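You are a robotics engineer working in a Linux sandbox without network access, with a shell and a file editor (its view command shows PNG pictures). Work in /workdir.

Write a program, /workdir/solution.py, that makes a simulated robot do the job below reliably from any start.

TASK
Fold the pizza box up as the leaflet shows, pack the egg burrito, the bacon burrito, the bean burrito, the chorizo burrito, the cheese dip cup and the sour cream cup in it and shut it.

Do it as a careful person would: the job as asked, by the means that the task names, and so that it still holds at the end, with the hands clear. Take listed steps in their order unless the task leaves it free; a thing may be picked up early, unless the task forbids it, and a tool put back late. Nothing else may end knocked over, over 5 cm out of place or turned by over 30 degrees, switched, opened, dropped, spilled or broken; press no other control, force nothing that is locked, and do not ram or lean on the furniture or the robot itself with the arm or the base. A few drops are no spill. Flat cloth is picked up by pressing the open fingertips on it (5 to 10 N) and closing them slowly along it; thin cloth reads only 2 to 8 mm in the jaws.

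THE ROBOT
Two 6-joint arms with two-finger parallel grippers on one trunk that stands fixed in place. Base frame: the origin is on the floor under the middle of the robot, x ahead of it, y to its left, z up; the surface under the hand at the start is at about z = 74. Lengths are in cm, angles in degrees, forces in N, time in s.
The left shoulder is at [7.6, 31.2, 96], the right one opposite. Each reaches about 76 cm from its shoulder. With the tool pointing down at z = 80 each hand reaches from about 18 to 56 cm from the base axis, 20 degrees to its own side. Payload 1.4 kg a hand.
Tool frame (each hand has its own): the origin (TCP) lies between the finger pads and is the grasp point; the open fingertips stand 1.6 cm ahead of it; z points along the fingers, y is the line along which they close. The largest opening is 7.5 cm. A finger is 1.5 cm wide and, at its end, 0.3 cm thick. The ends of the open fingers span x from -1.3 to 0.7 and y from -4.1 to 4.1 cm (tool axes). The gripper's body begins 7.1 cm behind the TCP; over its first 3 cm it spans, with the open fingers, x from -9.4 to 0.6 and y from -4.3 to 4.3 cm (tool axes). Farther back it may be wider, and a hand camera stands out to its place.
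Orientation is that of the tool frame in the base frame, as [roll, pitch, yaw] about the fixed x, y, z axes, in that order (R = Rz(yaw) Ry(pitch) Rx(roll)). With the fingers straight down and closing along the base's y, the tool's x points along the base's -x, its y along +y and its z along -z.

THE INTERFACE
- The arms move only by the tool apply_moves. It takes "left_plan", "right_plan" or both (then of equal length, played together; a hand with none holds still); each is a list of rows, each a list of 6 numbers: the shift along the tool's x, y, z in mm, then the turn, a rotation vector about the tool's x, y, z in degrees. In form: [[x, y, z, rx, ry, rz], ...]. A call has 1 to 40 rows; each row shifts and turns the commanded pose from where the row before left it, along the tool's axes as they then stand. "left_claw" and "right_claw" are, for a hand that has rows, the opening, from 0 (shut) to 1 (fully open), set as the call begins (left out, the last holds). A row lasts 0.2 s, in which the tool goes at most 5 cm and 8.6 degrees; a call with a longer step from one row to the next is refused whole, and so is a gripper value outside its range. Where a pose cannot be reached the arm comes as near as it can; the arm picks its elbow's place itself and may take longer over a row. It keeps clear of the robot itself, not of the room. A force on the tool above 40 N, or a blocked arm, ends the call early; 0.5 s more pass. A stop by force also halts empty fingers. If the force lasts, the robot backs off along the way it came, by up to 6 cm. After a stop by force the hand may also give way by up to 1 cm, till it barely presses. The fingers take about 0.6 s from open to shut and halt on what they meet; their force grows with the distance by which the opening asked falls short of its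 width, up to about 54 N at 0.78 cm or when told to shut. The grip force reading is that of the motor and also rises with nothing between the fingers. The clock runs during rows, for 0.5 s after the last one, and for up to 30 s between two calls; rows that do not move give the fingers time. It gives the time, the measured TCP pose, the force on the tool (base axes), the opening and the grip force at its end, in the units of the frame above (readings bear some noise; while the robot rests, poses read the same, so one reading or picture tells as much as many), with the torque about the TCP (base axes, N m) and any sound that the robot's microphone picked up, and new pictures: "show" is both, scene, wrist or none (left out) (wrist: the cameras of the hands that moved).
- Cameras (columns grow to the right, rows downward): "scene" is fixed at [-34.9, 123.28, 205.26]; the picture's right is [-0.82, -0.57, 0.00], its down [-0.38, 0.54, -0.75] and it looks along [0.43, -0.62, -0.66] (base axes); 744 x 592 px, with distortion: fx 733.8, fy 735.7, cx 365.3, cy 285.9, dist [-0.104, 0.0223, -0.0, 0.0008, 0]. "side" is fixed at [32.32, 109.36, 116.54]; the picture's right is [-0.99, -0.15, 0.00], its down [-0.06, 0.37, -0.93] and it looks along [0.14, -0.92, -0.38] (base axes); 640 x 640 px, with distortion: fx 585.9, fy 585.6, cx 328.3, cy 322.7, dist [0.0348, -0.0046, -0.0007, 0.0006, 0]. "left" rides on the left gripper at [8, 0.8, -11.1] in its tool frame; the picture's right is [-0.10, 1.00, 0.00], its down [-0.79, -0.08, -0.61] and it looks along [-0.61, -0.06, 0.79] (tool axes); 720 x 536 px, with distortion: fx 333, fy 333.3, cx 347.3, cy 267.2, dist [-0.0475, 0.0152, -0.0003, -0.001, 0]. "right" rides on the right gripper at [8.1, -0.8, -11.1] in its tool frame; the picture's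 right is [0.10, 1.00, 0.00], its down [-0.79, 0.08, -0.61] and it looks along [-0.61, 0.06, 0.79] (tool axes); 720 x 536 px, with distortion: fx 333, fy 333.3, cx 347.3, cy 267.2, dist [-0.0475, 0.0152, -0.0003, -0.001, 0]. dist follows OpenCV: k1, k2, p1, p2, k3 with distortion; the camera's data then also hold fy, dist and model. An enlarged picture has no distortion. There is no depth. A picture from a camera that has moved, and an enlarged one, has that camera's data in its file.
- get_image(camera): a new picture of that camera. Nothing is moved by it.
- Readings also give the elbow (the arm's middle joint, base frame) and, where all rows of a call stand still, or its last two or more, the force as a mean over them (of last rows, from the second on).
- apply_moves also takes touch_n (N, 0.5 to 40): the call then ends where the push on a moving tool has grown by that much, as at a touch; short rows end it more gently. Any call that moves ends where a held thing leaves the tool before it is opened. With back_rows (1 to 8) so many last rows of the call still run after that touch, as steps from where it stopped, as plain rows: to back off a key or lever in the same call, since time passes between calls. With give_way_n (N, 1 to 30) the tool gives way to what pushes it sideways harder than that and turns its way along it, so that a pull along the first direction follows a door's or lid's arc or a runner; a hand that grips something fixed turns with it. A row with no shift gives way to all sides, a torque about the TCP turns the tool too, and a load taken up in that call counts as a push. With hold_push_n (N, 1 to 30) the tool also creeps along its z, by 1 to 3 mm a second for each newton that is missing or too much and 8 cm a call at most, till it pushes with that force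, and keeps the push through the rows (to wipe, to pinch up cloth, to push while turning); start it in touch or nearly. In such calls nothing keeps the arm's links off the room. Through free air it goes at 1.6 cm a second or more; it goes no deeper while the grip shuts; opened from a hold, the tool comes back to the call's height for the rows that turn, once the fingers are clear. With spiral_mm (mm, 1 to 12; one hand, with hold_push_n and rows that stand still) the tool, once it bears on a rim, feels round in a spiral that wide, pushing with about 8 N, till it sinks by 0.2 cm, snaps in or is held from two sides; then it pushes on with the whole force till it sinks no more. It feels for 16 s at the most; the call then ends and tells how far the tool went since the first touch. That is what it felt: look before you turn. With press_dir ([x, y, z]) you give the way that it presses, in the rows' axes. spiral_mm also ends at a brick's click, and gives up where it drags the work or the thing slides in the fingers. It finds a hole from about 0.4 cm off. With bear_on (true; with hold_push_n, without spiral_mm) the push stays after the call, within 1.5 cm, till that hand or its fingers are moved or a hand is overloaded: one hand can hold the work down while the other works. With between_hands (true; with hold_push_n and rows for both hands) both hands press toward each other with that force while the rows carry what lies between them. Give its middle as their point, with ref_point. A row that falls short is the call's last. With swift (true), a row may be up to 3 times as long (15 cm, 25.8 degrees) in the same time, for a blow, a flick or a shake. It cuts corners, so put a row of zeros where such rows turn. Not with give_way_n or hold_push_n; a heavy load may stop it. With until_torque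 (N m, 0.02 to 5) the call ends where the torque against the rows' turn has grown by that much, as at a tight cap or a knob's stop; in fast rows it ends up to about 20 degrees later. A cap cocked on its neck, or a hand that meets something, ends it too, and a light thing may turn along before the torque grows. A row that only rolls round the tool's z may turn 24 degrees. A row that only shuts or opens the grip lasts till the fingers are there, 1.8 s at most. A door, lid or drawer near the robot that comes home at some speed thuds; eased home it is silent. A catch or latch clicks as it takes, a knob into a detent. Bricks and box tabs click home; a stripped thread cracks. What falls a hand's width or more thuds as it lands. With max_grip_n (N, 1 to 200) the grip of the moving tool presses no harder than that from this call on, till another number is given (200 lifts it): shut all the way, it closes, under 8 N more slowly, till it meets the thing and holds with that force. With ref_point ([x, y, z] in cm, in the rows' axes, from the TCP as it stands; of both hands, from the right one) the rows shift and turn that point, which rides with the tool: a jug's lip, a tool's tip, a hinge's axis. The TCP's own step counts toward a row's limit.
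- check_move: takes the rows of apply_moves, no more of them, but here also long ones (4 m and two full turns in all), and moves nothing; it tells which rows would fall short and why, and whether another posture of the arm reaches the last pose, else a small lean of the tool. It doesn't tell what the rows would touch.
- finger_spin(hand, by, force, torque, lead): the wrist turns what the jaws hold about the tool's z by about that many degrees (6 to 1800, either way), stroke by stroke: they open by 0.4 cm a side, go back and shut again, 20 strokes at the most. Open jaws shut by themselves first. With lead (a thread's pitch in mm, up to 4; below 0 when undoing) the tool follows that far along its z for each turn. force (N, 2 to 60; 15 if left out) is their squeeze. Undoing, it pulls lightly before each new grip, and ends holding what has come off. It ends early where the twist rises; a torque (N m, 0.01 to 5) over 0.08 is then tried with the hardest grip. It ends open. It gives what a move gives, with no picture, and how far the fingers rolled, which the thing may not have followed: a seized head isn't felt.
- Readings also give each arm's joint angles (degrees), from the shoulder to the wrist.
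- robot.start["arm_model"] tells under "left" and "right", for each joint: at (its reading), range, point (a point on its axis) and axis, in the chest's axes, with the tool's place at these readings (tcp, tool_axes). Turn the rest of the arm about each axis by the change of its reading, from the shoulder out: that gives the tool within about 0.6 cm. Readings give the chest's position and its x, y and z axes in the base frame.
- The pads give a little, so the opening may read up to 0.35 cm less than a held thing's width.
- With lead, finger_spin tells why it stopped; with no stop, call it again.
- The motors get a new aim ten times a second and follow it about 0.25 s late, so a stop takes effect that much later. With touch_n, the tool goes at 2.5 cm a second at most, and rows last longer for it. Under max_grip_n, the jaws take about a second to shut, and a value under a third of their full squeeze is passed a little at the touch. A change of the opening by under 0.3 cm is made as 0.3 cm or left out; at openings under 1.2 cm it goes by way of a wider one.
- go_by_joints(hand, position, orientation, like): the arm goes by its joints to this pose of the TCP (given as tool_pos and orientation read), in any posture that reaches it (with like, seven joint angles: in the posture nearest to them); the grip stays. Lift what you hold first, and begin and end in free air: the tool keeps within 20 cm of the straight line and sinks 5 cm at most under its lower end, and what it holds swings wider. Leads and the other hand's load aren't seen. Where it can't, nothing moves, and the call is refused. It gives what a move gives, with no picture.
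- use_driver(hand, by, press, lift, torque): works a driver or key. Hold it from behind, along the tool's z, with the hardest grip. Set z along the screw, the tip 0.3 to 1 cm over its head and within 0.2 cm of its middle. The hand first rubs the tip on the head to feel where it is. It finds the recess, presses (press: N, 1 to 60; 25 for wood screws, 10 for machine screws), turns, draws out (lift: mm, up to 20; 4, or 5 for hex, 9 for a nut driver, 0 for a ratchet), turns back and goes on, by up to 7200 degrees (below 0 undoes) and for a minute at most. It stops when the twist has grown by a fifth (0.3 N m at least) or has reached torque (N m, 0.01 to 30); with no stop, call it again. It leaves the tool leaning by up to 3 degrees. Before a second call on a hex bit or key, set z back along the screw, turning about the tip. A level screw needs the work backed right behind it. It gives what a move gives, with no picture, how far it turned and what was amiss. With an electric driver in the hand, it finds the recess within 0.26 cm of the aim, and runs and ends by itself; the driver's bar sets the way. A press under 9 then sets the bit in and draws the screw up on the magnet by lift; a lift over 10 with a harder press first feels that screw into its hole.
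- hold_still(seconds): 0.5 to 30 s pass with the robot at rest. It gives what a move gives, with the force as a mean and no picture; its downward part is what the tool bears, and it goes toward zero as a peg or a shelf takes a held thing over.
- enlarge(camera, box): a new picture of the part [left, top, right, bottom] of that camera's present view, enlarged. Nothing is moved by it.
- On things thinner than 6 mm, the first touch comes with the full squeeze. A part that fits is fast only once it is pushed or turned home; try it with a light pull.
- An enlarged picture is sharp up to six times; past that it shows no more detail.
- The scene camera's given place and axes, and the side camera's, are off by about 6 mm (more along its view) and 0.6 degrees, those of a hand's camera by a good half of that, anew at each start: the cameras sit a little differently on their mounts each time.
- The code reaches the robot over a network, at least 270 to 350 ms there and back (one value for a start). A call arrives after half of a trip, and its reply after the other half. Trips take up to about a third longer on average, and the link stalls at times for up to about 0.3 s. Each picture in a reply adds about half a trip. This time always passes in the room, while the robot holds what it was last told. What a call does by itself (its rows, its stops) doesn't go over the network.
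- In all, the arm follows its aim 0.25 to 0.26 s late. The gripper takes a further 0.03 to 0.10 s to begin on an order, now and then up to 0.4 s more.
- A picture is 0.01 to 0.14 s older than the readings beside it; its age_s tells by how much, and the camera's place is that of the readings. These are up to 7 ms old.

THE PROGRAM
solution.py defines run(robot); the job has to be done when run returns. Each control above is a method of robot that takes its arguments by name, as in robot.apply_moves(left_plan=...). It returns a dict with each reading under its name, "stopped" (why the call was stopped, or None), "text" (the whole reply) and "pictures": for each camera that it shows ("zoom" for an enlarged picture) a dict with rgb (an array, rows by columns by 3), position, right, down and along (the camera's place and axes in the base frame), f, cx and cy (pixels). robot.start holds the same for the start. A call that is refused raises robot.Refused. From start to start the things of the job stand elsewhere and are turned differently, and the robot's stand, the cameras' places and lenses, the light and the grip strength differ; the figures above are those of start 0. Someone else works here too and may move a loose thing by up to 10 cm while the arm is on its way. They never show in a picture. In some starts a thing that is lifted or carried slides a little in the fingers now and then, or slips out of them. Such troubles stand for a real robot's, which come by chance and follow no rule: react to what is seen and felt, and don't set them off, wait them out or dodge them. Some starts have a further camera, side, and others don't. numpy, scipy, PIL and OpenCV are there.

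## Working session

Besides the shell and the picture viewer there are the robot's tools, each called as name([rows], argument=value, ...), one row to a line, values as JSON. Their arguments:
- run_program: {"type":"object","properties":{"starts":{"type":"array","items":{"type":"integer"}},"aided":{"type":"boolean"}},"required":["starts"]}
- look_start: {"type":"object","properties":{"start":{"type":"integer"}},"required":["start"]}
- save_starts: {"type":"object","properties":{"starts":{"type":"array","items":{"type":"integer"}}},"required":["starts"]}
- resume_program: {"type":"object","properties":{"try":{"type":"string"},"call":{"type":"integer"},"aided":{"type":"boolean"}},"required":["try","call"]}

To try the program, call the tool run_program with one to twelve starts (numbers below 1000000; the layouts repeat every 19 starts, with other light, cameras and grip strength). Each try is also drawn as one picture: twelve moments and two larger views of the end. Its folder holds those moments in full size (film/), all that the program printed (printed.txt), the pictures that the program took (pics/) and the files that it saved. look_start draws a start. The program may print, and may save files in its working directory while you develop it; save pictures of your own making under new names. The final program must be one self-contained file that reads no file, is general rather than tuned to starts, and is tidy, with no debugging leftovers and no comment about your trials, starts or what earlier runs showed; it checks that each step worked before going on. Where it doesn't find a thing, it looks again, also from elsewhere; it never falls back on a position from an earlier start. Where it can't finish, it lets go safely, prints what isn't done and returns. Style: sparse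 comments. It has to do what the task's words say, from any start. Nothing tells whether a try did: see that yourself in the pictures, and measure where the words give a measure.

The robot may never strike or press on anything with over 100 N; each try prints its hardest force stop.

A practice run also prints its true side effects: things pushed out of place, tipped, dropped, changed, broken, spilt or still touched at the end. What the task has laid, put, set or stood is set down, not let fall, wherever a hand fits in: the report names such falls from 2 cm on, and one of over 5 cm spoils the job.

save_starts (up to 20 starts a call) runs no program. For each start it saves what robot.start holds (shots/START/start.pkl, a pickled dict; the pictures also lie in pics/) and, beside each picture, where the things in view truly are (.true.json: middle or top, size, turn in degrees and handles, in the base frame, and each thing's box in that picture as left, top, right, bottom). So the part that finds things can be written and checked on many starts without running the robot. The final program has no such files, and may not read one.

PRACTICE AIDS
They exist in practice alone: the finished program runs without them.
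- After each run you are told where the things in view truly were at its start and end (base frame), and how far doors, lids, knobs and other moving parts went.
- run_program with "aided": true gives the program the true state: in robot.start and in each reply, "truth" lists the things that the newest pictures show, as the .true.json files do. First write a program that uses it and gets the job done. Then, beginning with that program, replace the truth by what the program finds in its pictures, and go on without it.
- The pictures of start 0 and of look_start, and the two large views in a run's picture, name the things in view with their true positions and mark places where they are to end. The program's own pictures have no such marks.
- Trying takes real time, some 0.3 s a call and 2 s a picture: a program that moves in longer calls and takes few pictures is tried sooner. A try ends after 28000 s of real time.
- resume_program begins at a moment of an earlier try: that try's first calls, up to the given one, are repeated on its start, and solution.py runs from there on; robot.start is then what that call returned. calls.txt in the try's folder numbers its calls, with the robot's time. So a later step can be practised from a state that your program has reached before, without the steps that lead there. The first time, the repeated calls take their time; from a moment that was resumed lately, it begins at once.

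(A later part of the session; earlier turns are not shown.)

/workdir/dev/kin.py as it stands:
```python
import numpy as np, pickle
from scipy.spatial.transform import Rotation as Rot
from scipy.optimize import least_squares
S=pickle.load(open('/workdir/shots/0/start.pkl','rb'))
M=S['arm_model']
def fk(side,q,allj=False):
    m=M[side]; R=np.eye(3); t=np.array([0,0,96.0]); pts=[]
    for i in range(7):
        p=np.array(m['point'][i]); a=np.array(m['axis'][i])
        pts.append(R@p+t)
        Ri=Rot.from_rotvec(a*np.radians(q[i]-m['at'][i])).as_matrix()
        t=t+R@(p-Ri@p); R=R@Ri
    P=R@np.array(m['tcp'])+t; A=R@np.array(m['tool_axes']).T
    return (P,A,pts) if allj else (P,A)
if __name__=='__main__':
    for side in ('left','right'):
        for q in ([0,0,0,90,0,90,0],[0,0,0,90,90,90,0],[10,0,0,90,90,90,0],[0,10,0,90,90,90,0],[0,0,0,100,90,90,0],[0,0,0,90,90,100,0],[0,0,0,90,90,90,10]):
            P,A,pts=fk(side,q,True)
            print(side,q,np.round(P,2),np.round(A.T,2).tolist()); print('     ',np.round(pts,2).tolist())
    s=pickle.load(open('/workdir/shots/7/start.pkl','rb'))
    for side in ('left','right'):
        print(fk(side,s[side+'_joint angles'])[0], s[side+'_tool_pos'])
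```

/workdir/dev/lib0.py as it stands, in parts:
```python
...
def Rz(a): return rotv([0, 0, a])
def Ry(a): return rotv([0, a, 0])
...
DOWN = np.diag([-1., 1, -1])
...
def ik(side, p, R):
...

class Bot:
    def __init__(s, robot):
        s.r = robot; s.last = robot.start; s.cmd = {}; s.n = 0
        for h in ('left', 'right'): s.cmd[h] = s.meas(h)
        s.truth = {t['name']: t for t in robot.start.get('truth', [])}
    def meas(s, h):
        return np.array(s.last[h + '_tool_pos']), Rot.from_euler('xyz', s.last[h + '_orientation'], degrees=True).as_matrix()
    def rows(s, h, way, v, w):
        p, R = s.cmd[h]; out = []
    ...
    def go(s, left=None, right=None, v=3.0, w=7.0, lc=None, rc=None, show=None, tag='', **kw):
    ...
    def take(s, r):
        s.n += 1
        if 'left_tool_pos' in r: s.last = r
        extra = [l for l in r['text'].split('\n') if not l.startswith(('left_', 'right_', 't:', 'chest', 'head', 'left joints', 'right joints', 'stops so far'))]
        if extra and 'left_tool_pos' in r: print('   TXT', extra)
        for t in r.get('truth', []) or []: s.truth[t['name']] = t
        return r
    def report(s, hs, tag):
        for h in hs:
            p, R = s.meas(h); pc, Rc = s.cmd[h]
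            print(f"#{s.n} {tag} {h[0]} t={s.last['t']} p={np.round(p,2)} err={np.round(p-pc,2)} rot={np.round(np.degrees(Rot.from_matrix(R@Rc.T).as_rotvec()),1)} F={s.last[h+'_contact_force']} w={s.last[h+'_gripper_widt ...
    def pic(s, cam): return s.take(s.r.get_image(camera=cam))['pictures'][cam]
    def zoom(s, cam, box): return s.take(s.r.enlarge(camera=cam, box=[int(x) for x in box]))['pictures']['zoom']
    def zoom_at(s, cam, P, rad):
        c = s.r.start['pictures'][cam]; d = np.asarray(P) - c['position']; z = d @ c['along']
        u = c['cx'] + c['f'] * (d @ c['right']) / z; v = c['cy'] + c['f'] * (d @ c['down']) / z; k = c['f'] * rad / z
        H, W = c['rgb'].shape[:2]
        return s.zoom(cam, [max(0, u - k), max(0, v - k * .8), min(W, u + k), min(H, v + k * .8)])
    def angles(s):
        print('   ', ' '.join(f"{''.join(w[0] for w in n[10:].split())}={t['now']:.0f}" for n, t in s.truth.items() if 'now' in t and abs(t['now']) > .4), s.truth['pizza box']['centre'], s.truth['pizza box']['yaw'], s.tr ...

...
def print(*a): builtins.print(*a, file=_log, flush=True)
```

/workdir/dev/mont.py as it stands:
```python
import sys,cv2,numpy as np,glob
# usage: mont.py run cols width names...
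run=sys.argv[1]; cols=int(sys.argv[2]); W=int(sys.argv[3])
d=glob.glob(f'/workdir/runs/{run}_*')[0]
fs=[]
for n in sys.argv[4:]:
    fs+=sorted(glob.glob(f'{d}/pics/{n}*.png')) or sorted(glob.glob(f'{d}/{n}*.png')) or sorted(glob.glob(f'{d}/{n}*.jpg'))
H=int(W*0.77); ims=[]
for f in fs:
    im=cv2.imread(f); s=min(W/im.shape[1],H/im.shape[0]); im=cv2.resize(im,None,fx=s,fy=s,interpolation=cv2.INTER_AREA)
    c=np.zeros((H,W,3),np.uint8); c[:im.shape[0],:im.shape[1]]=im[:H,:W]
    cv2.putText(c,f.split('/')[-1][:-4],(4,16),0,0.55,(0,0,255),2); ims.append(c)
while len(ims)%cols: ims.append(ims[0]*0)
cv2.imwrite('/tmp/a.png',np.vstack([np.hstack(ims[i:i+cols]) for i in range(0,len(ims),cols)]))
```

View /tmp/a.png

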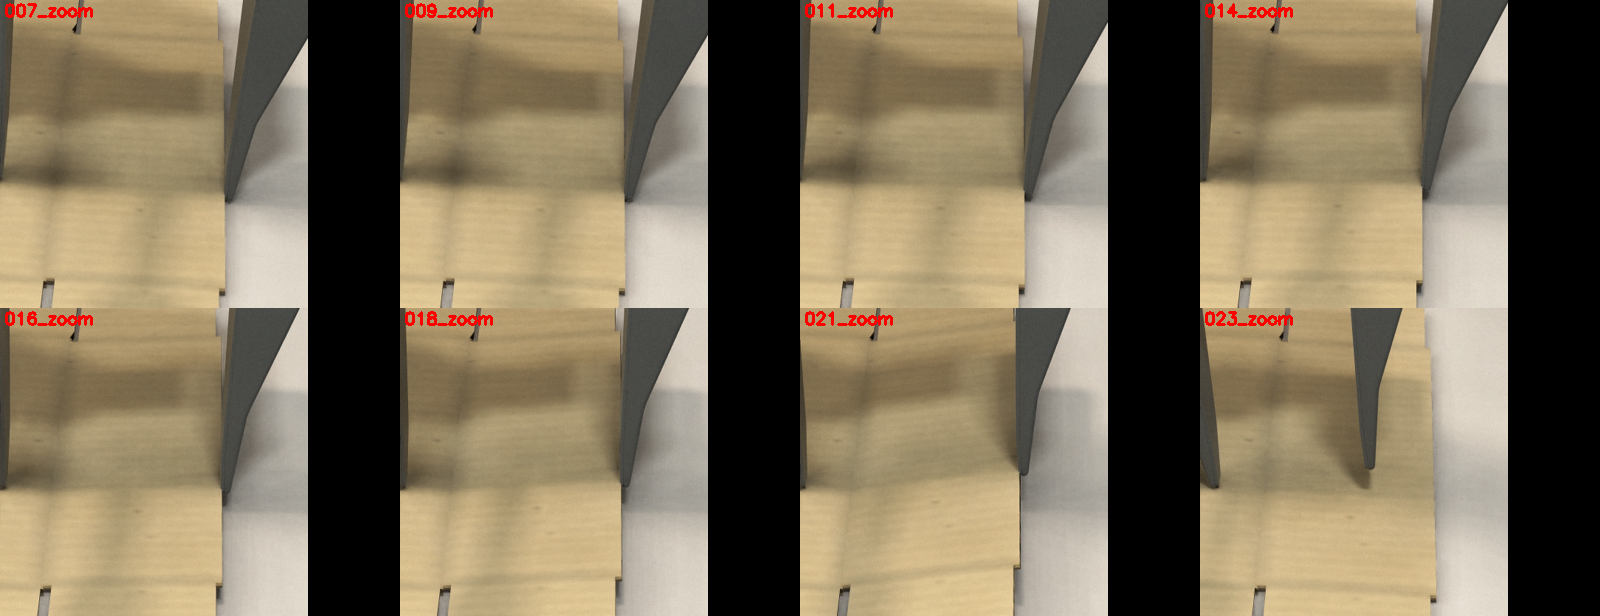

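```bash
cd /workdir; cat > /workdir/solution.py <<'EOF'
import sys; sys.path.insert(0,'/workdir/dev')
from lib0 import *
def run(robot):
    b=Bot(robot)
    b.go(left=[([33,14,88],Rz(-90)@DOWN)],lc=1)
    e=b.truth['pizza box']['centre'][0]-15.7
    def RR(th): return Ry(-th)@Rz(-90)@DOWN
    c=np.array([e-.3+3.75,14,74.15])
    def P(th,dz): return c+[0,0,dz]-RR(th)@[0,0,1.6]
    b.go(left=[(P(3,1.0),RR(3))])
    b.go(left=[(P(3,-3.4),RR(3),16)])
    b.go(left=[(P(3,-3.4),RR(3),5)],lc=0,max_grip_n=14)
    b.zoom_at('side',[32,14,75],6); b.angles()
    piv=c+[3,0,-3.3]
    for th in (0,-3,-8,-12,-16,-20,-26):
        R=RR(th)
        p=piv+R@RR(3).T@(P(3,-3.4)-piv)
        b.go(left=[(p,R,2)])
        b.zoom_at('side',[32,14,75],6); b.angles()
EOF
```

```text
(no output)
```

run_program(starts=[0], aided=true)

```text
start 0: the program ran to its end; ended at 31 s after 19 calls; force stops 0; side effects: order box is still touched; picture: runs/011_start0/film.png
truly, at the start (base frame, cm): pizza box middle [45.6, 11.3, 74.1], turned 0.0 degrees; egg burrito middle [49.9, -29.0, 75.8], turned -33.0 degrees; pizza box inside top [45.6, 11.4, 74.3], turned 0.0 degrees; bacon burrito middle [32.6, -22.5, 75.8], turned 73.0 degrees; bean burrito middle [68.9, -12.2, 75.8], turned -152.0 degrees; chorizo burrito middle [71.0, -28.6, 75.8], turned 102.0 degrees; cheese dip cup middle [69.0, 49.9, 75.7], turned 141.0 degrees; sour cream cup middle [44.1, 62.6, 75.7], turned -166.0 degrees; pizza box left lid wing middle [33.6, 37.9, 74.1], turned to 0.0 degrees (shut 90.0, open 0.0); pizza box lid flap middle [45.4, 50.1, 74.1], turned to 0.0 degrees (shut 90.0, open 0.0); pizza box lid middle [45.5, 37.6, 74.1], turned to 0.0 degrees (shut 90.0, open 0.0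); pizza box left back ear middle [32.6, 24.5, 74.1], turned to 0.0 degrees (shut 90.0, open 0.0); pizza box back wall middle [45.5, 24.7, 74.1], turned to -0.0 degrees (shut 90.0, open 0.0); pizza box right lid wing middle [57.4, 38.0, 74.1], turned to 0.0 degrees (shut 90.0, open 0.0)
truly, at the end (base frame, cm): pizza box middle [44.1, 11.2, 74.1], turned 1.0 degrees; egg burrito middle [49.9, -29.0, 75.8], turned -33.0 degrees; pizza box inside top [44.1, 11.4, 74.3], turned 1.0 degrees; bacon burrito middle [32.6, -22.5, 75.8], turned 73.0 degrees; bean burrito middle [68.9, -12.2, 75.8], turned -152.0 degrees; chorizo burrito middle [71.0, -28.6, 75.8], turned 102.0 degrees; cheese dip cup middle [69.0, 49.9, 75.7], turned 141.0 degrees; sour cream cup middle [44.1, 62.6, 75.7], turned -166.0 degrees; pizza box left side middle [31.2, 10.9, 74.4], turned to 4.6 degrees (shut 90.0, open 0.0); pizza box left back ear middle [30.9, 24.2, 74.4], turned to 0.0 degrees (shut 90.0, open 0.0); pizza box back wall middle [43.8, 24.6, 74.2], turned to 0.1 degrees (shut 90.0, open 0.0); pizza box left front ear middle [31.5, -2.3, 74.4], turned to -0.0 degrees (shut 90.0, open 0.0); pizza box front wall middle [44.4, -2.2, 74.2], turned to 0.0 degrees (shut 90.0, open 0.0); pizza box wall top middle [44.4, -5.3, 74.2], turned to 0.1 degrees (shut 90.0, open 0.0); pizza box right side middle [57.0, 11.5, 74.2], turned to 0.0 degrees (shut 90.0, open 0.0); pizza box right back ear middle [56.7, 24.7, 74.2], turned to 0.0 degrees (shut 90.0, open 0.0)
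truly, parts that move: pizza box left lid wing turns from 90 (shut) to 0 (open) degrees: 0 at the start, 0 to 0 on the way, 0 at the end; pizza box lid flap turns from 90 (shut) to 0 (open) degrees: 0 at the start, 0 to 0 on the way, 0 at the end; pizza box lid turns from 90 (shut) to 0 (open) degrees: 0 at the start, 0 to 0 on the way, 0 at the end; pizza box left back ear turns from 90 (shut) to 0 (open) degrees: 0 at the start, 0 to 0 on the way, 0 at the end; pizza box back wall turns from 90 (shut) to 0 (open) degrees: -0 at the start, -0 to 0.1 on the way, 0.1 at the end; pizza box right lid wing turns from 90 (shut) to 0 (open) degrees: 0 at the start, 0 to 0 on the way, 0 at the end; pizza box left side turns from 90 (shut) to 0 (open) degrees: 0 at the start, 0 to 22.3 on the way, 4.6 at the end; pizza box left front ear turns from 90 (shut) to 0 (open) degrees: -0 at the start, -0 to -0 on the way, -0 at the end
```

```bash
cd /workdir; cat runs/011_start0/log.txt | cut -c1-170; python3 dev/mont.py 011 4 400 0??_zoom
```

```text
#1  l t=3.6 p=[32.74 14.24 88.04] err=[-0.26  0.24  0.04] rot=[-0.1  0.3  0.5] F=[-3.9, 3.0, -1.3] w=7.5 g=0.1 T=[-0.03, 0.08, 0.04]
#2  l t=5.2 p=[33.52 13.87 77.06] err=[ 0.25 -0.13  0.31] rot=[-0.8 -0.2  0.1] F=[2.0, -0.2, -0.2] w=7.5 g=0.2 T=[0.02, 0.08, -0.04]
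#3  l t=9.2 p=[33.46 13.91 75.62] err=[ 0.19 -0.09  3.27] rot=[-0.1  0.3  0.1] F=[-1.6, 1.0, 25.3] w=7.5 g=0.1 T=[-0.13, 0.98, 0.04]
#4  l t=15.9 p=[33.22 14.   75.63] err=[-0.05  0.    3.28] rot=[1.  0.4 0.4] F=[-3.9, 0.1, 24.4] w=6.78 g=9.8 T=[-0.2, 0.28, 0.04]
     [45.6, 11.3, 74.1] 0.0 0
#6  l t=17.7 p=[33.24 13.97 75.68] err=[-0.11 -0.03  3.17] rot=[ 1.9 -1.1  0.3] F=[-9.8, 0.7, 22.3] w=6.77 g=8.0 T=[-0.15, -0.82, -0.05]
    ls=2 [45.6, 11.3, 74.1] 0.0 0
#8  l t=19.9 p=[33.4  13.95 75.84] err=[-0.04 -0.05  3.18] rot=[ 2.3 -1.   0.2] F=[-7.3, -1.0, 19.6] w=6.75 g=15.6 T=[-0.07, -0.73, -0.09]
    ls=6 [45.6, 11.3, 74.1] 0.0 0
#10  l t=21.7 p=[33.54 13.97 76.13] err=[-0.07 -0.03  3.22] rot=[ 1.9 -0.8 -0. ] F=[-6.8, -0.1, 18.3] w=6.72 g=13.7 T=[-0.1, -0.8, -0.14]
    ls=12 [45.6, 11.3, 74.1] 0.0 0
#12  l t=23.5 p=[33.7  13.96 76.34] err=[-0.06 -0.04  3.25] rot=[ 2.1 -0.9 -0.2] F=[-5.5, 0.1, 16.6] w=6.67 g=10.6 T=[-0.07, -0.81, -0.13]
    ls=17 [45.6, 11.3, 74.1] 0.0 0
#14  l t=25.4 p=[33.91 13.96 76.56] err=[-0.01 -0.04  3.29] rot=[ 1.9 -0.5 -0.2] F=[-4.8, -0.5, 16.4] w=6.62 g=8.5 T=[-0.15, -0.78, -0.08]
    ls=5 [45.7, 11.3, 74.1] 0.0 0
#16  l t=28.0 p=[34.82 13.82 76.07] err=[ 0.72 -0.18  2.64] rot=[ 0.8 -1.6  0.3] F=[-2.1, 1.7, 5.8] w=2.11 g=0.0 T=[-0.15, -0.1, 0.0]
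    ls=5 [44.5, 11.2, 74.1] 1.0 0
#18  l t=30.0 p=[35.11 13.78 75.72] err=[ 0.73 -0.22  2.06] rot=[ 0.2 -1.9  0.2] F=[-2.9, 2.0, 8.9] w=0.0 g=35.5 T=[0.01, -0.06, 0.01]
    ls=5 [44.1, 11.2, 74.1] 1.0 0
```

View /tmp/a.png

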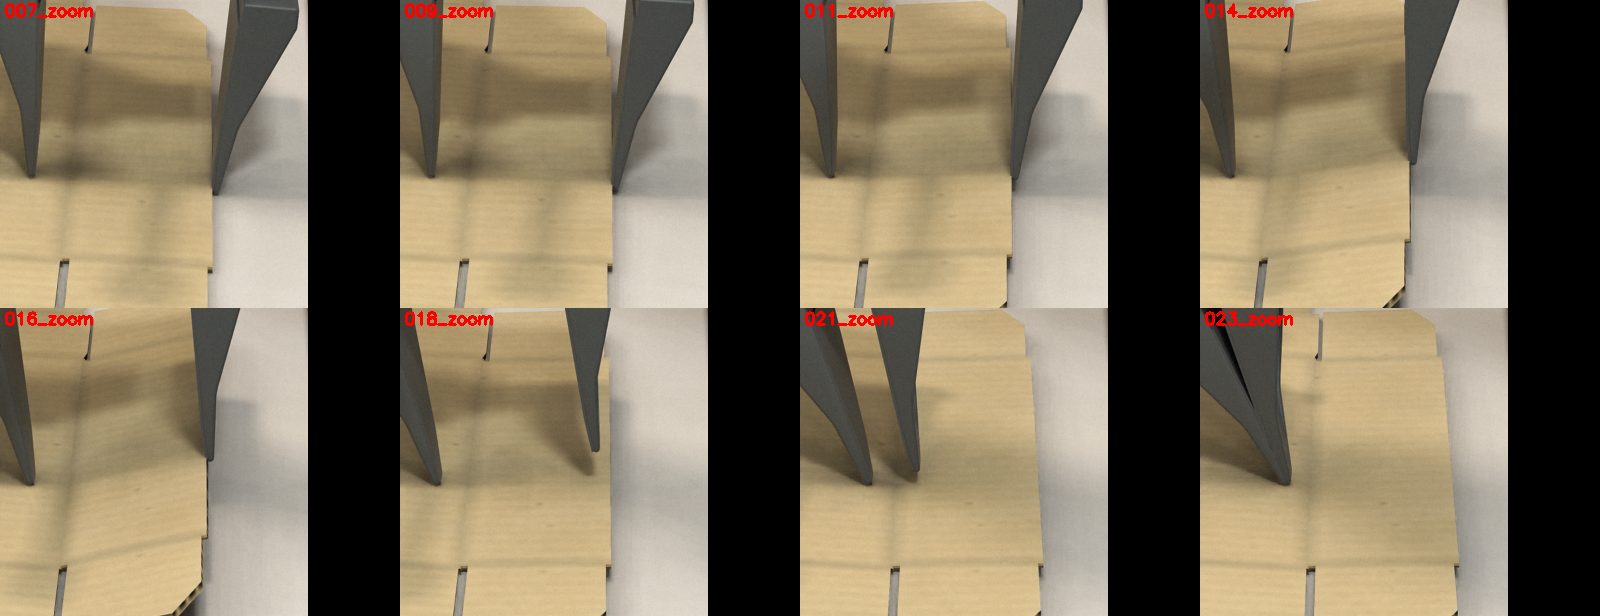

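```bash
cd /workdir; cat > /workdir/solution.py <<'EOF'
import sys; sys.path.insert(0,'/workdir/dev')
from lib0 import *
def run(robot):
    b=Bot(robot)
    b.go(left=[([33,14,88],Rz(-90)@DOWN)],lc=1)
    e=b.truth['pizza box']['centre'][0]-15.7
    def RR(th): return Ry(-th)@Rz(-90)@DOWN
    c=np.array([e-.3+3.75,14,74.15])
    def P(th,dz): return c+[0,0,dz]-RR(th)@[0,0,1.6]
    b.go(left=[(P(3,1.0),RR(3))])
    b.go(left=[(P(3,-3.4),RR(3),16)])
    b.go(left=[(P(3,-3.4),RR(3),2)],lc=0,max_grip_n=16)
    piv=c+[3.3,0,-3.3]
    def pose(th,dz=0):
        R=RR(th); return piv+R@RR(3).T@(P(3,-3.4)-piv)+[0,0,dz],R
    for i,th in enumerate((0,-3,-8,-13,-18,-23,-28,-33,-38)):
        b.go(left=[(*pose(th,th/30),2)],lc=0,max_grip_n=16+i*.3,show='wrist'); b.angles()
    b.zoom_at('side',[34,14,77],8)
    for th in (-25,-12,0):
        b.go(left=[(*pose(th,th/30),3)],lc=0,max_grip_n=12+th/50,show='wrist'); b.angles()
        b.zoom_at('side',[34,14,77],8)
    b.go(left=[(*pose(0),3)],lc=.8,show='wrist'); b.angles()
EOF
```

```text
(no output)
```

run_program(starts=[0], aided=true)

```text
start 0: the program ran to its end; ended at 39 s after 21 calls; force stops 0; side effects: order box left side is still touched; picture: runs/012_start0/film.png
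truly, at the start (base frame, cm): pizza box middle [45.6, 11.3, 74.1], turned 0.0 degrees; egg burrito middle [49.9, -29.0, 75.8], turned -33.0 degrees; pizza box inside top [45.6, 11.4, 74.3], turned 0.0 degrees; bacon burrito middle [32.6, -22.5, 75.8], turned 73.0 degrees; bean burrito middle [68.9, -12.2, 75.8], turned -152.0 degrees; chorizo burrito middle [71.0, -28.6, 75.8], turned 102.0 degrees; cheese dip cup middle [69.0, 49.9, 75.7], turned 141.0 degrees; sour cream cup middle [44.1, 62.6, 75.7], turned -166.0 degrees; pizza box left lid wing middle [33.6, 37.9, 74.1], turned to 0.0 degrees (shut 90.0, open 0.0); pizza box lid flap middle [45.4, 50.1, 74.1], turned to 0.0 degrees (shut 90.0, open 0.0); pizza box lid middle [45.5, 37.6, 74.1], turned to 0.0 degrees (shut 90.0, open 0.0); pizza box left back ear middle [32.6, 24.5, 74.1], turned to 0.0 degrees (shut 90.0, open 0.0); pizza box back wall middle [45.5, 24.7, 74.1], turned to -0.0 degrees (shut 90.0, open 0.0); pizza box right lid wing middle [57.4, 38.0, 74.1], turned to 0.0 degrees (shut 90.0, open 0.0)
truly, at the end (base frame, cm): pizza box middle [46.1, 11.6, 74.2], turned 1.0 degrees; egg burrito middle [49.9, -29.0, 75.8], turned -33.0 degrees; pizza box inside top [46.1, 11.8, 74.4], turned 1.0 degrees; bacon burrito middle [32.6, -22.5, 75.8], turned 73.0 degrees; bean burrito middle [68.9, -12.2, 75.8], turned -152.0 degrees; chorizo burrito middle [71.0, -28.6, 75.8], turned 102.0 degrees; cheese dip cup middle [69.0, 49.9, 75.7], turned 141.0 degrees; sour cream cup middle [44.1, 62.6, 75.7], turned -166.0 degrees; pizza box left side middle [33.2, 11.3, 74.4], turned to 5.9 degrees (shut 90.0, open 0.0); pizza box left back ear middle [32.9, 24.5, 74.4], turned to 0.0 degrees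 (shut 90.0, open 0.0); pizza box left front ear middle [33.6, -2.0, 74.4], turned to 0.0 degrees (shut 90.0, open 0.0); pizza box back wall middle [45.8, 25.0, 74.2], turned to 0.3 degrees (shut 90.0, open 0.0); pizza box front wall middle [46.5, -1.8, 74.2], turned to 0.3 degrees (shut 90.0, open 0.0); pizza box left lid wing middle [33.5, 38.0, 74.2], turned to 0.3 degrees (shut 90.0, open 0.0); pizza box wall top middle [46.5, -4.9, 74.2], turned to -0.0 degrees (shut 90.0, open 0.0); pizza box inner wall middle [46.6, -7.9, 74.3], turned to -0.0 degrees (shut 90.0, open 0.0)
truly, parts that move: pizza box left lid wing turns from 90 (shut) to 0 (open) degrees: 0 at the start, 0 to 0.3 on the way, 0.3 at the end; pizza box lid flap turns from 90 (shut) to 0 (open) degrees: 0 at the start, 0 to 0 on the way, 0 at the end; pizza box lid turns from 90 (shut) to 0 (open) degrees: 0 at the start, 0 to 0 on the way, 0 at the end; pizza box left back ear turns from 90 (shut) to 0 (open) degrees: 0 at the start, 0 to 0 on the way, 0 at the end; pizza box back wall turns from 90 (shut) to 0 (open) degrees: -0 at the start, -0 to 0.7 on the way, 0.3 at the end; pizza box right lid wing turns from 90 (shut) to 0 (open) degrees: 0 at the start, 0 to 0 on the way, 0 at the end; pizza box left side turns from 90 (shut) to 0 (open) degrees: 0 at the start, 0 to 42.9 on the way, 5.9 at the end; pizza box left front ear turns from 90 (shut) to 0 (open) degrees: -0 at the start, -0 to -0 on the way, 0 at the end
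```

```bash
cd /workdir; cat runs/012_start0/log.txt | cut -c1-170; python3 dev/mont.py 012 4 400 0??_zoom
```

```text
#1  l t=3.6 p=[32.74 14.24 88.04] err=[-0.26  0.24  0.04] rot=[-0.1  0.3  0.5] F=[-3.9, 3.0, -1.3] w=7.5 g=0.1 T=[-0.03, 0.08, 0.04]
#2  l t=5.2 p=[33.55 13.84 77.06] err=[ 0.28 -0.16  0.31] rot=[-0.8 -0.2  0.1] F=[0.8, 0.8, 1.5] w=7.5 g=0.2 T=[0.02, 0.08, -0.04]
#3  l t=9.3 p=[33.46 13.89 75.62] err=[ 0.19 -0.11  3.27] rot=[0.1 0.3 0.1] F=[-1.4, 0.9, 25.1] w=7.5 g=0.1 T=[-0.17, 0.94, 0.02]
#4  l t=15.5 p=[33.06 13.98 75.62] err=[-0.21 -0.02  3.27] rot=[1.3 0.5 0.4] F=[-6.3, 0.6, 24.1] w=6.43 g=13.3 T=[-0.21, -0.07, 0.03]
#5  l t=16.7 p=[33.11 13.97 75.64] err=[-0.24 -0.03  3.12] rot=[ 2.  -1.1  0.3] F=[-7.8, -1.7, 21.6] w=6.43 g=12.9 T=[-0.14, -0.68, -0.05]
    ls=2 [45.6, 11.3, 74.1] 0.0 0
#6  l t=18.1 p=[33.21 13.94 75.84] err=[-0.23 -0.06  3.25] rot=[ 2.2 -1.1  0.2] F=[-8.7, -0.9, 20.6] w=6.42 g=15.6 T=[-0.09, -0.72, -0.08]
    ls=5 [45.6, 11.3, 74.1] 0.0 0
#7  l t=19.5 p=[33.41 13.96 76.12] err=[-0.2  -0.04  3.42] rot=[ 2.2 -0.6 -0.1] F=[-6.7, 0.5, 17.9] w=6.38 g=13.4 T=[-0.11, -0.8, -0.16]
    ls=12 [45.6, 11.3, 74.1] 0.0 0
#8  l t=21.7 p=[33.29 14.01 76.4 ] err=[-0.52  0.01  3.61] rot=[2.1 0.8 0.4] F=[-3.7, -2.0, 14.8] w=5.58 g=7.6 T=[-0.09, -0.58, -0.02]
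    ls=18 [45.6, 11.3, 74.1] 0.0 0
#9  l t=23.2 p=[33.27 14.05 76.51] err=[-0.76  0.05  3.65] rot=[2.  1.5 0.6] F=[-5.8, -0.2, 17.0] w=5.09 g=16.3 T=[-0.03, -0.64, -0.02]
    ls=22 [45.6, 11.3, 74.1] 0.0 0
#10  l t=24.6 p=[33.48 14.03 76.7 ] err=[-0.79  0.03  3.79] rot=[2.2 1.7 0.3] F=[-4.2, -0.7, 14.5] w=5.09 g=15.5 T=[-0.03, -0.56, -0.04]
    ls=27 [45.6, 11.3, 74.1] 0.0 0
#11  l t=26.1 p=[33.74 14.09 76.85] err=[-0.78  0.09  3.91] rot=[1.9 2.  0.3] F=[-5.3, 1.1, 14.2] w=5.09 g=15.3 T=[-0.1, -0.53, -0.06]
    ls=32 [45.6, 11.3, 74.1] 0.0 0
#12  l t=27.5 p=[33.98 14.05 76.98] err=[-0.81  0.05  4.03] rot=[2.  2.1 0.1] F=[-2.5, -0.2, 13.1] w=5.07 g=14.3 T=[-0.08, -0.47, -0.12]
    ls=37 [45.6, 11.3, 74.1] 0.0 0
#13  l t=29.1 p=[34.19 14.09 77.2 ] err=[-0.89  0.09  4.27] rot=[2.4 2.8 0.4] F=[-5.4, 1.2, 12.8] w=4.86 g=15.6 T=[-0.05, -0.46, -0.06]
    ls=43 [45.6, 11.3, 74.1] 0.0 0
#15  l t=31.3 p=[33.59 14.07 76.89] err=[-0.78  0.07  3.96] rot=[1.5 3.4 1.2] F=[3.3, -2.8, 16.5] w=4.86 g=15.0 T=[-0.07, -0.4, -0.09]
    ls=31 [45.6, 11.3, 74.1] 0.0 0
#17  l t=33.7 p=[32.97 14.09 76.41] err=[-0.8   0.09  3.64] rot=[1.4 2.8 1.6] F=[-0.1, -3.4, 20.5] w=4.85 g=14.3 T=[-0.02, -0.34, 0.02]
    ls=17 [45.6, 11.3, 74.1] 0.0 0
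#19  l t=35.9 p=[32.51 14.06 75.85] err=[-0.84  0.06  3.33] rot=[1.9 2.1 1.8] F=[-3.6, -2.8, 23.8] w=4.85 g=14.4 T=[-0.07, -0.38, 0.02]
    bw=1 ls=6 [45.6, 11.3, 74.5] 0.0 2
#21  l t=38.2 p=[32.35 14.14 75.85] err=[-1.    0.14  3.33] rot=[2.1 1.9 1.4] F=[-5.5, -1.3, 23.4] w=5.98 g=0.1 T=[-0.05, -0.44, -0.01]
    ls=6 [46.1, 11.6, 74.2] 1.0 0
```

View /tmp/a.png

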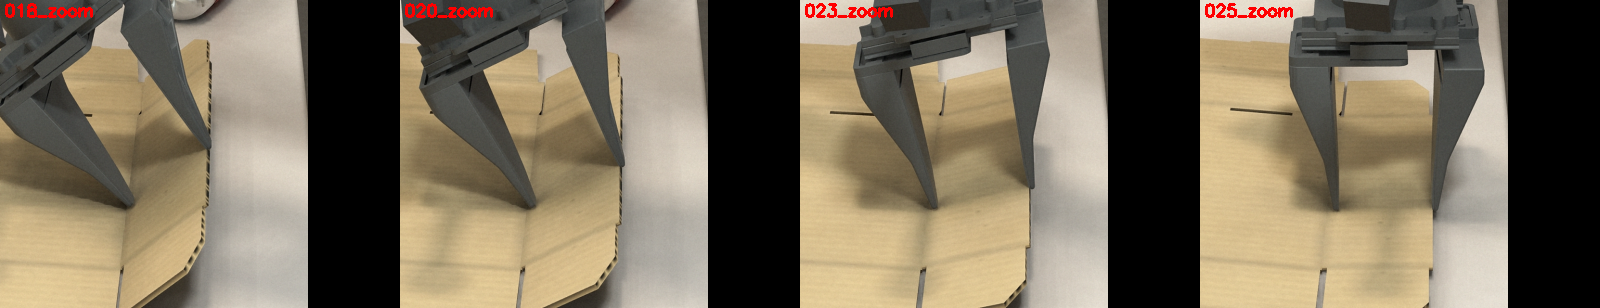

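```bash
cd /workdir; python3 - <<'EOF'
s=open('dev/lib0.py').read()
s=s.replace("""            p, R = s.meas(h); pc, Rc = s.cmd[h]
""","""            p, R = s.meas(h); pc, Rc = s.cmd[h]
            DATA.append((h, p, R, pc, Rc, s.last[h + '_joint angles'], s.last[h + '_contact_force'], s.last[h + '_wrist_torque'])); pickle.dump(DATA, open('data.pkl', 'wb'))
""")
s=s.replace("class Bot:","DATA = []\nclass Bot:")
open('dev/lib0.py','w').write(s)
EOF
cat > /workdir/solution.py <<'EOF'
import sys; sys.path.insert(0,'/workdir/dev')
from lib0 import *
def run(robot):
    b=Bot(robot)
    b.go(left=[([33,14,88],Rz(-90)@DOWN)],lc=1)
    e=b.truth['pizza box']['centre'][0]-15.7
    def RR(th): return Ry(-th)@Rz(-90)@DOWN
    def pose(xq,w,rho,dz):
        R=RR(-rho); s=-np.sign(R[0,1])
        return np.array([xq,14,74.3+dz])+R@[0,s*w/2,-1.6],R
    xq=e+7.2
    b.go(left=[pose(xq,7.5,-3,1.2)])
    b.go(left=[(*pose(xq,7.5,-3,-3.3),16)])
    b.go(left=[(*pose(xq-.3,7,-3,-3.3),2)],lc=0,max_grip_n=16)
    def roll(rs,xq,w):
        for i,r in enumerate(rs):
            b.go(left=[(*pose(xq,w,r,-3.3-r/30),2)],lc=0,max_grip_n=16+i*.3)
    roll((0,3,8,13),xq-.5,6.4)
    xq=e+5.55
    roll((18,23,28,33,38),xq,5); b.pic('left'); b.angles()
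    b.go(left=[(*pose(xq,6.5,38,-3),2),(*pose(xq,6.5,0,-1.5),7)],lc=6.5/7.5,show='wrist'); b.angles()
    b.zoom_at('side',[34,14,77],8)
    b.go(left=[(*pose(xq,4.8,2,-2.5),3)],lc=0,max_grip_n=12,show='wrist'); b.angles()
    b.go(left=[(*pose(xq,4.6,38,-3.5),8)],show='wrist'); b.angles()
    b.zoom_at('side',[34,14,77],8)
    b.go(left=[(*pose(xq,6,38,-3),2),(*pose(xq,6,0,-1.5),7)],lc=6/7.5,show='wrist'); b.angles()
    b.zoom_at('side',[34,14,77],8)
    b.go(left=[(*pose(xq,0.3,2,-2),5)],lc=0,max_grip_n=20,show='wrist'); b.angles()
    b.zoom_at('side',[34,14,77],8)
    b.go(left=[(*pose(xq,0.3,20,-2),5)],show='wrist'); b.angles()
    b.zoom_at('side',[34,14,77],8)
    b.go(left=[(*pose(xq,0.3,0,0),5)],show='wrist'); b.angles()
    b.go(left=[(*pose(xq,0.3,0,.3),3),(*pose(xq,0.3,0,10),5)],lc=.5,show='wrist'); b.angles()
    b.zoom_at('side',[34,14,77],8)
    b.take(robot.hold_still(seconds=20)); b.pic('left'); b.angles()
EOF
```

```text
(no output)
```

run_program(starts=[0], aided=true)

```text
start 0: the program ran to its end; ended at 72 s after 30 calls; force stops 0; side effects: none; picture: runs/013_start0/film.png
truly, at the start (base frame, cm): pizza box middle [45.6, 11.3, 74.1], turned 0.0 degrees; egg burrito middle [49.9, -29.0, 75.8], turned -33.0 degrees; pizza box inside top [45.6, 11.4, 74.3], turned 0.0 degrees; bacon burrito middle [32.6, -22.5, 75.8], turned 73.0 degrees; bean burrito middle [68.9, -12.2, 75.8], turned -152.0 degrees; chorizo burrito middle [71.0, -28.6, 75.8], turned 102.0 degrees; cheese dip cup middle [69.0, 49.9, 75.7], turned 141.0 degrees; sour cream cup middle [44.1, 62.6, 75.7], turned -166.0 degrees; pizza box left lid wing middle [33.6, 37.9, 74.1], turned to 0.0 degrees (shut 90.0, open 0.0); pizza box lid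 flap middle [45.4, 50.1, 74.1], turned to 0.0 degrees (shut 90.0, open 0.0); pizza box lid middle [45.5, 37.6, 74.1], turned to 0.0 degrees (shut 90.0, open 0.0); pizza box left back ear middle [32.6, 24.5, 74.1], turned to 0.0 degrees (shut 90.0, open 0.0); pizza box back wall middle [45.5, 24.7, 74.1], turned to -0.0 degrees (shut 90.0, open 0.0); pizza box right lid wing middle [57.4, 38.0, 74.1], turned to 0.0 degrees (shut 90.0, open 0.0)
truly, at the end (base frame, cm): pizza box middle [48.3, 11.6, 74.2], turned 2.0 degrees; egg burrito middle [49.9, -29.0, 75.8], turned -33.0 degrees; pizza box inside top [48.3, 11.8, 74.3], turned 2.0 degrees; bacon burrito middle [32.6, -22.5, 75.8], turned 73.0 degrees; bean burrito middle [68.9, -12.2, 75.8], turned -152.0 degrees; chorizo burrito middle [71.0, -28.6, 75.8], turned 102.0 degrees; cheese dip cup middle [69.0, 49.9, 75.7], turned 141.0 degrees; sour cream cup middle [44.1, 62.6, 75.7], turned -166.0 degrees; pizza box left side middle [35.7, 11.1, 75.3], turned to 25.2 degrees (shut 90.0, open 0.0); pizza box left back ear middle [35.2, 24.4, 75.3], turned to 0.1 degrees (shut 90.0, open 0.0); pizza box left front ear middle [36.2, -2.1, 75.3], turned to 0.0 degrees (shut 90.0, open 0.0); pizza box back wall middle [47.9, 25.0, 74.1], turned to -0.0 degrees (shut 90.0, open 0.0); pizza box front wall middle [48.8, -1.8, 74.2], turned to 0.0 degrees (shut 90.0, open 0.0); pizza box wall top middle [48.9, -4.9, 74.2], turned to -0.0 degrees (shut 90.0, open 0.0); pizza box left lid wing middle [35.5, 37.8, 74.2], turned to 0.0 degrees (shut 90.0, open 0.0); pizza box inner wall middle [49.0, -8.0, 74.2], turned to -0.0 degrees (shut 90.0, open 0.0)
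truly, parts that move: pizza box left lid wing turns from 90 (shut) to 0 (open) degrees: 0 at the start, 0 to 0 on the way, 0 at the end; pizza box lid flap turns from 90 (shut) to 0 (open) degrees: 0 at the start, 0 to 0 on the way, 0 at the end; pizza box lid turns from 90 (shut) to 0 (open) degrees: 0 at the start, 0 to 0 on the way, 0 at the end; pizza box left back ear turns from 90 (shut) to 0 (open) degrees: 0 at the start, 0 to 0.1 on the way, 0.1 at the end; pizza box back wall turns from 90 (shut) to 0 (open) degrees: -0 at the start, -0 to 0.1 on the way, -0 at the end; pizza box right lid wing turns from 90 (shut) to 0 (open) degrees: 0 at the start, 0 to 0 on the way, 0 at the end; pizza box left side turns from 90 (shut) to 0 (open) degrees: 0 at the start, 0 to 53.7 on the way, 25.2 at the end; pizza box left front ear turns from 90 (shut) to 0 (open) degrees: -0 at the start, -0 to -0 on the way, 0 at the end
```

```bash
cd /workdir; tail -n +11 runs/013_start0/log.txt | cut -c1-150; python3 dev/mont.py 013 3 400 0??_zoom
```

```text
#11  l t=24.9 p=[33.69 14.03 76.8 ] err=[-0.3   0.03  4.15] rot=[2.2 1.  0.3] F=[-2.5, -0.2, 16.9] w=5.09 g=15.2 T=[-0.11, -0.55, -0.14]
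#12  l t=26.1 p=[33.94 14.05 76.93] err=[-0.28  0.05  4.33] rot=[1.9 1.1 0.3] F=[-2.0, -1.3, 15.0] w=5.07 g=14.5 T=[-0.06, -0.51, -0.14]
#13  l t=27.4 p=[34.21 14.05 77.04] err=[-0.26  0.05  4.51] rot=[2.  1.2 0. ] F=[-1.2, -0.2, 14.7] w=5.06 g=14.0 T=[-0.13, -0.5, -0.14]
    ls=41 [45.7, 11.3, 74.1] 0.0 0
#15  l t=30.6 p=[32.11 14.07 75.94] err=[-0.09  0.07  1.54] rot=[1.2 0.8 0.3] F=[-1.8, -1.4, 9.3] w=6.43 g=0.1 T=[-0.06, -0.2, -0.03]
    ls=15 [45.7, 11.3, 74.1] 0.0 0
#17  l t=32.9 p=[32.73 14.08 75.86] err=[-0.38  0.08  2.38] rot=[ 1.6 -0.2  0.4] F=[-6.8, 0.4, 17.3] w=5.14 g=12.6 T=[-0.05, -0.44, 0.04]
    ls=16 [45.7, 11.3, 74.1] 0.0 0
#18  l t=35.6 p=[34.27 14.15 77.15] err=[-0.35  0.15  3.67] rot=[ 1.7  1.4 -0.6] F=[-4.6, 2.7, 12.8] w=5.02 g=8.3 T=[-0.28, -0.46, -0.05]
    ls=54 [45.7, 11.3, 74.1] 0.0 0
#20  l t=38.9 p=[32.42 14.11 75.9 ] err=[-0.03  0.11  1.5 ] rot=[1.4 0.8 0.2] F=[-0.2, -1.4, 9.4] w=6.0 g=0.1 T=[-0.04, -0.18, -0.04]
    ls=23 [45.7, 11.3, 74.1] 0.0 0
#22  l t=41.5 p=[34.63 14.22 75.96] err=[-0.73  0.22  2.06] rot=[1.8 0.7 0.7] F=[-5.2, -1.7, 13.4] w=4.91 g=13.6 T=[0.04, -0.37, 0.09]
    ls=26 [47.4, 11.6, 74.1] 2.0 0
#24  l t=44.1 p=[35.26 14.26 76.8 ] err=[-0.6   0.26  2.95] rot=[1.8 1.  0.3] F=[-6.2, 1.4, 13.3] w=4.46 g=12.8 T=[-0.05, -0.43, -0.03]
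    ls=46 [47.4, 11.6, 74.1] 2.0 0
#26  l t=46.8 p=[34.56 14.29 76.66] err=[-0.74  0.29  0.76] rot=[1.1 2.3 0.6] F=[1.2, -2.9, 3.8] w=3.7 g=7.6 T=[0.0, -0.06, 0.02]
    ls=33 [47.6, 11.6, 74.1] 1.0 0
#27  l t=49.5 p=[34.96 14.12 85.08] err=[-0.34  0.12 -0.82] rot=[0.4 1.1 0.1] F=[-0.1, 0.6, -2.3] w=3.76 g=0.0 T=[-0.02, -0.01, 0.0]
    ls=25 [48.3, 11.6, 74.2] 2.0 0
    ls=25 [48.3, 11.6, 74.2] 2.0 0
```

View /tmp/a.png

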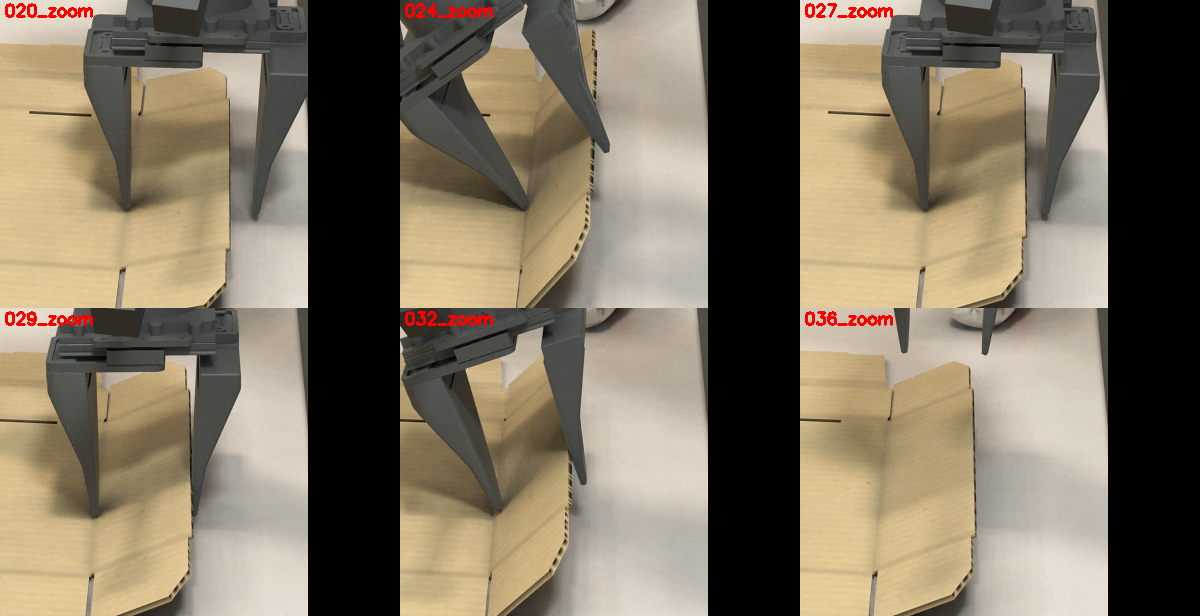

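```bash
cd /workdir/dev; cat > fitk.py <<'EOF'
import sys,glob
from lib0 import *
from kin import fk,M
def jac(side,q):
    q7=np.insert(q,2,0); P,A=fk(side,q7); J=np.zeros((6,6))
    for i in range(6):
        d=q.copy(); d[i]+=.01; P2,A2=fk(side,np.insert(d,2,0))
        J[:3,i]=(P2-P)/100/np.radians(.01); J[3:,i]=Rot.from_matrix(A2@A.T).as_rotvec()/np.radians(.01)
    return J
X=[];Y=[]
for f in sys.argv[1:]:
  for h,p,R,pc,Rc,q,F,T in pickle.load(open(glob.glob(f'/workdir/runs/{f}_*/data.pkl')[0],'rb')):
    qm,_=ik(h,p,R); qc,m=ik(h,pc,Rc)
    if m<1: continue
    X.append(np.radians(qm-qc)); Y.append(jac(h,qm).T@np.r_[F,T])
X=np.array(X);Y=np.array(Y)
for i in range(6):
    k,c=np.polyfit(X[:,i],Y[:,i],1); builtins.print(i,round(k,1),round(c,2),'res',round(np.std(Y[:,i]-k*X[:,i]-c),3),'range',np.round(np.degrees([X[:,i].min(),X[:,i].max()]),1))
EOF
python3 fitk.py 013
```

```text
0 63.1 0.13 res 0.292 range [-0.4  1.4]
1 64.2 -0.23 res 0.66 range [-5.2  1. ]
2 73.6 0.32 res 0.532 range [-1.9  0.6]
3 12.1 0.16 res 0.653 range [-0.5  7.7]
4 2.7 0.02 res 0.131 range [-0.5  2.3]
5 10.1 0.04 res 0.098 range [-0.2  1.9]
```

```bash
cd /workdir/dev; cat > top.py <<'EOF'
import numpy as np,cv2,pickle
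def project(c,P):
    d=P-c['position']; z=d@c['along']; x=d@c['right']/z; y=d@c['down']/z
    k=c.get('dist',np.zeros(5)); r2=x*x+y*y; g=1+k[0]*r2+k[1]*r2*r2
    xd=x*g+2*k[2]*x*y+k[3]*(r2+2*x*x); yd=y*g+k[2]*(r2+2*y*y)+2*k[3]*x*y
    return np.stack([c['cx']+c['f']*xd,c['cy']+c.get('fy',c['f'])*yd],-1),z
def topview(c,x0=0,x1=100,y0=-75,y1=75,s=3.2,z=74.1):
    X,Y=np.meshgrid(np.arange(x1,x0,-1/s),np.arange(y1,y0,-1/s),indexing='ij')
    uv,d=project(c,np.stack([X,Y,X*0+z],-1)); uv[d<1]=-9
    return cv2.remap(c['rgb'],uv[...,0].astype('f4'),uv[...,1].astype('f4'),cv2.INTER_LINEAR)
if __name__=='__main__':
    ims=[]
    for i in range(19):
        S=pickle.load(open(f'/workdir/shots/{i}/start.pkl','rb'))
        im=topview(S['pictures']['scene'])[...,::-1].copy()
        for x in range(0,101,20): cv2.line(im,(0,int((100-x)*3.2)),(480,int((100-x)*3.2)),(255,100,0),1)
        for y in range(-60,61,20): cv2.line(im,(int((75-y)*3.2),0),(int((75-y)*3.2),320),(255,100,0),1)
        cv2.putText(im,str(i),(5,25),0,.9,(0,0,255),2); ims.append(im)
    ims.append(im*0)
    cv2.imwrite('/tmp/a.png',np.vstack([np.hstack(ims[r*4:r*4+4]) for r in range(5)]))
EOF
python3 top.py
```

```text
(no output)
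```

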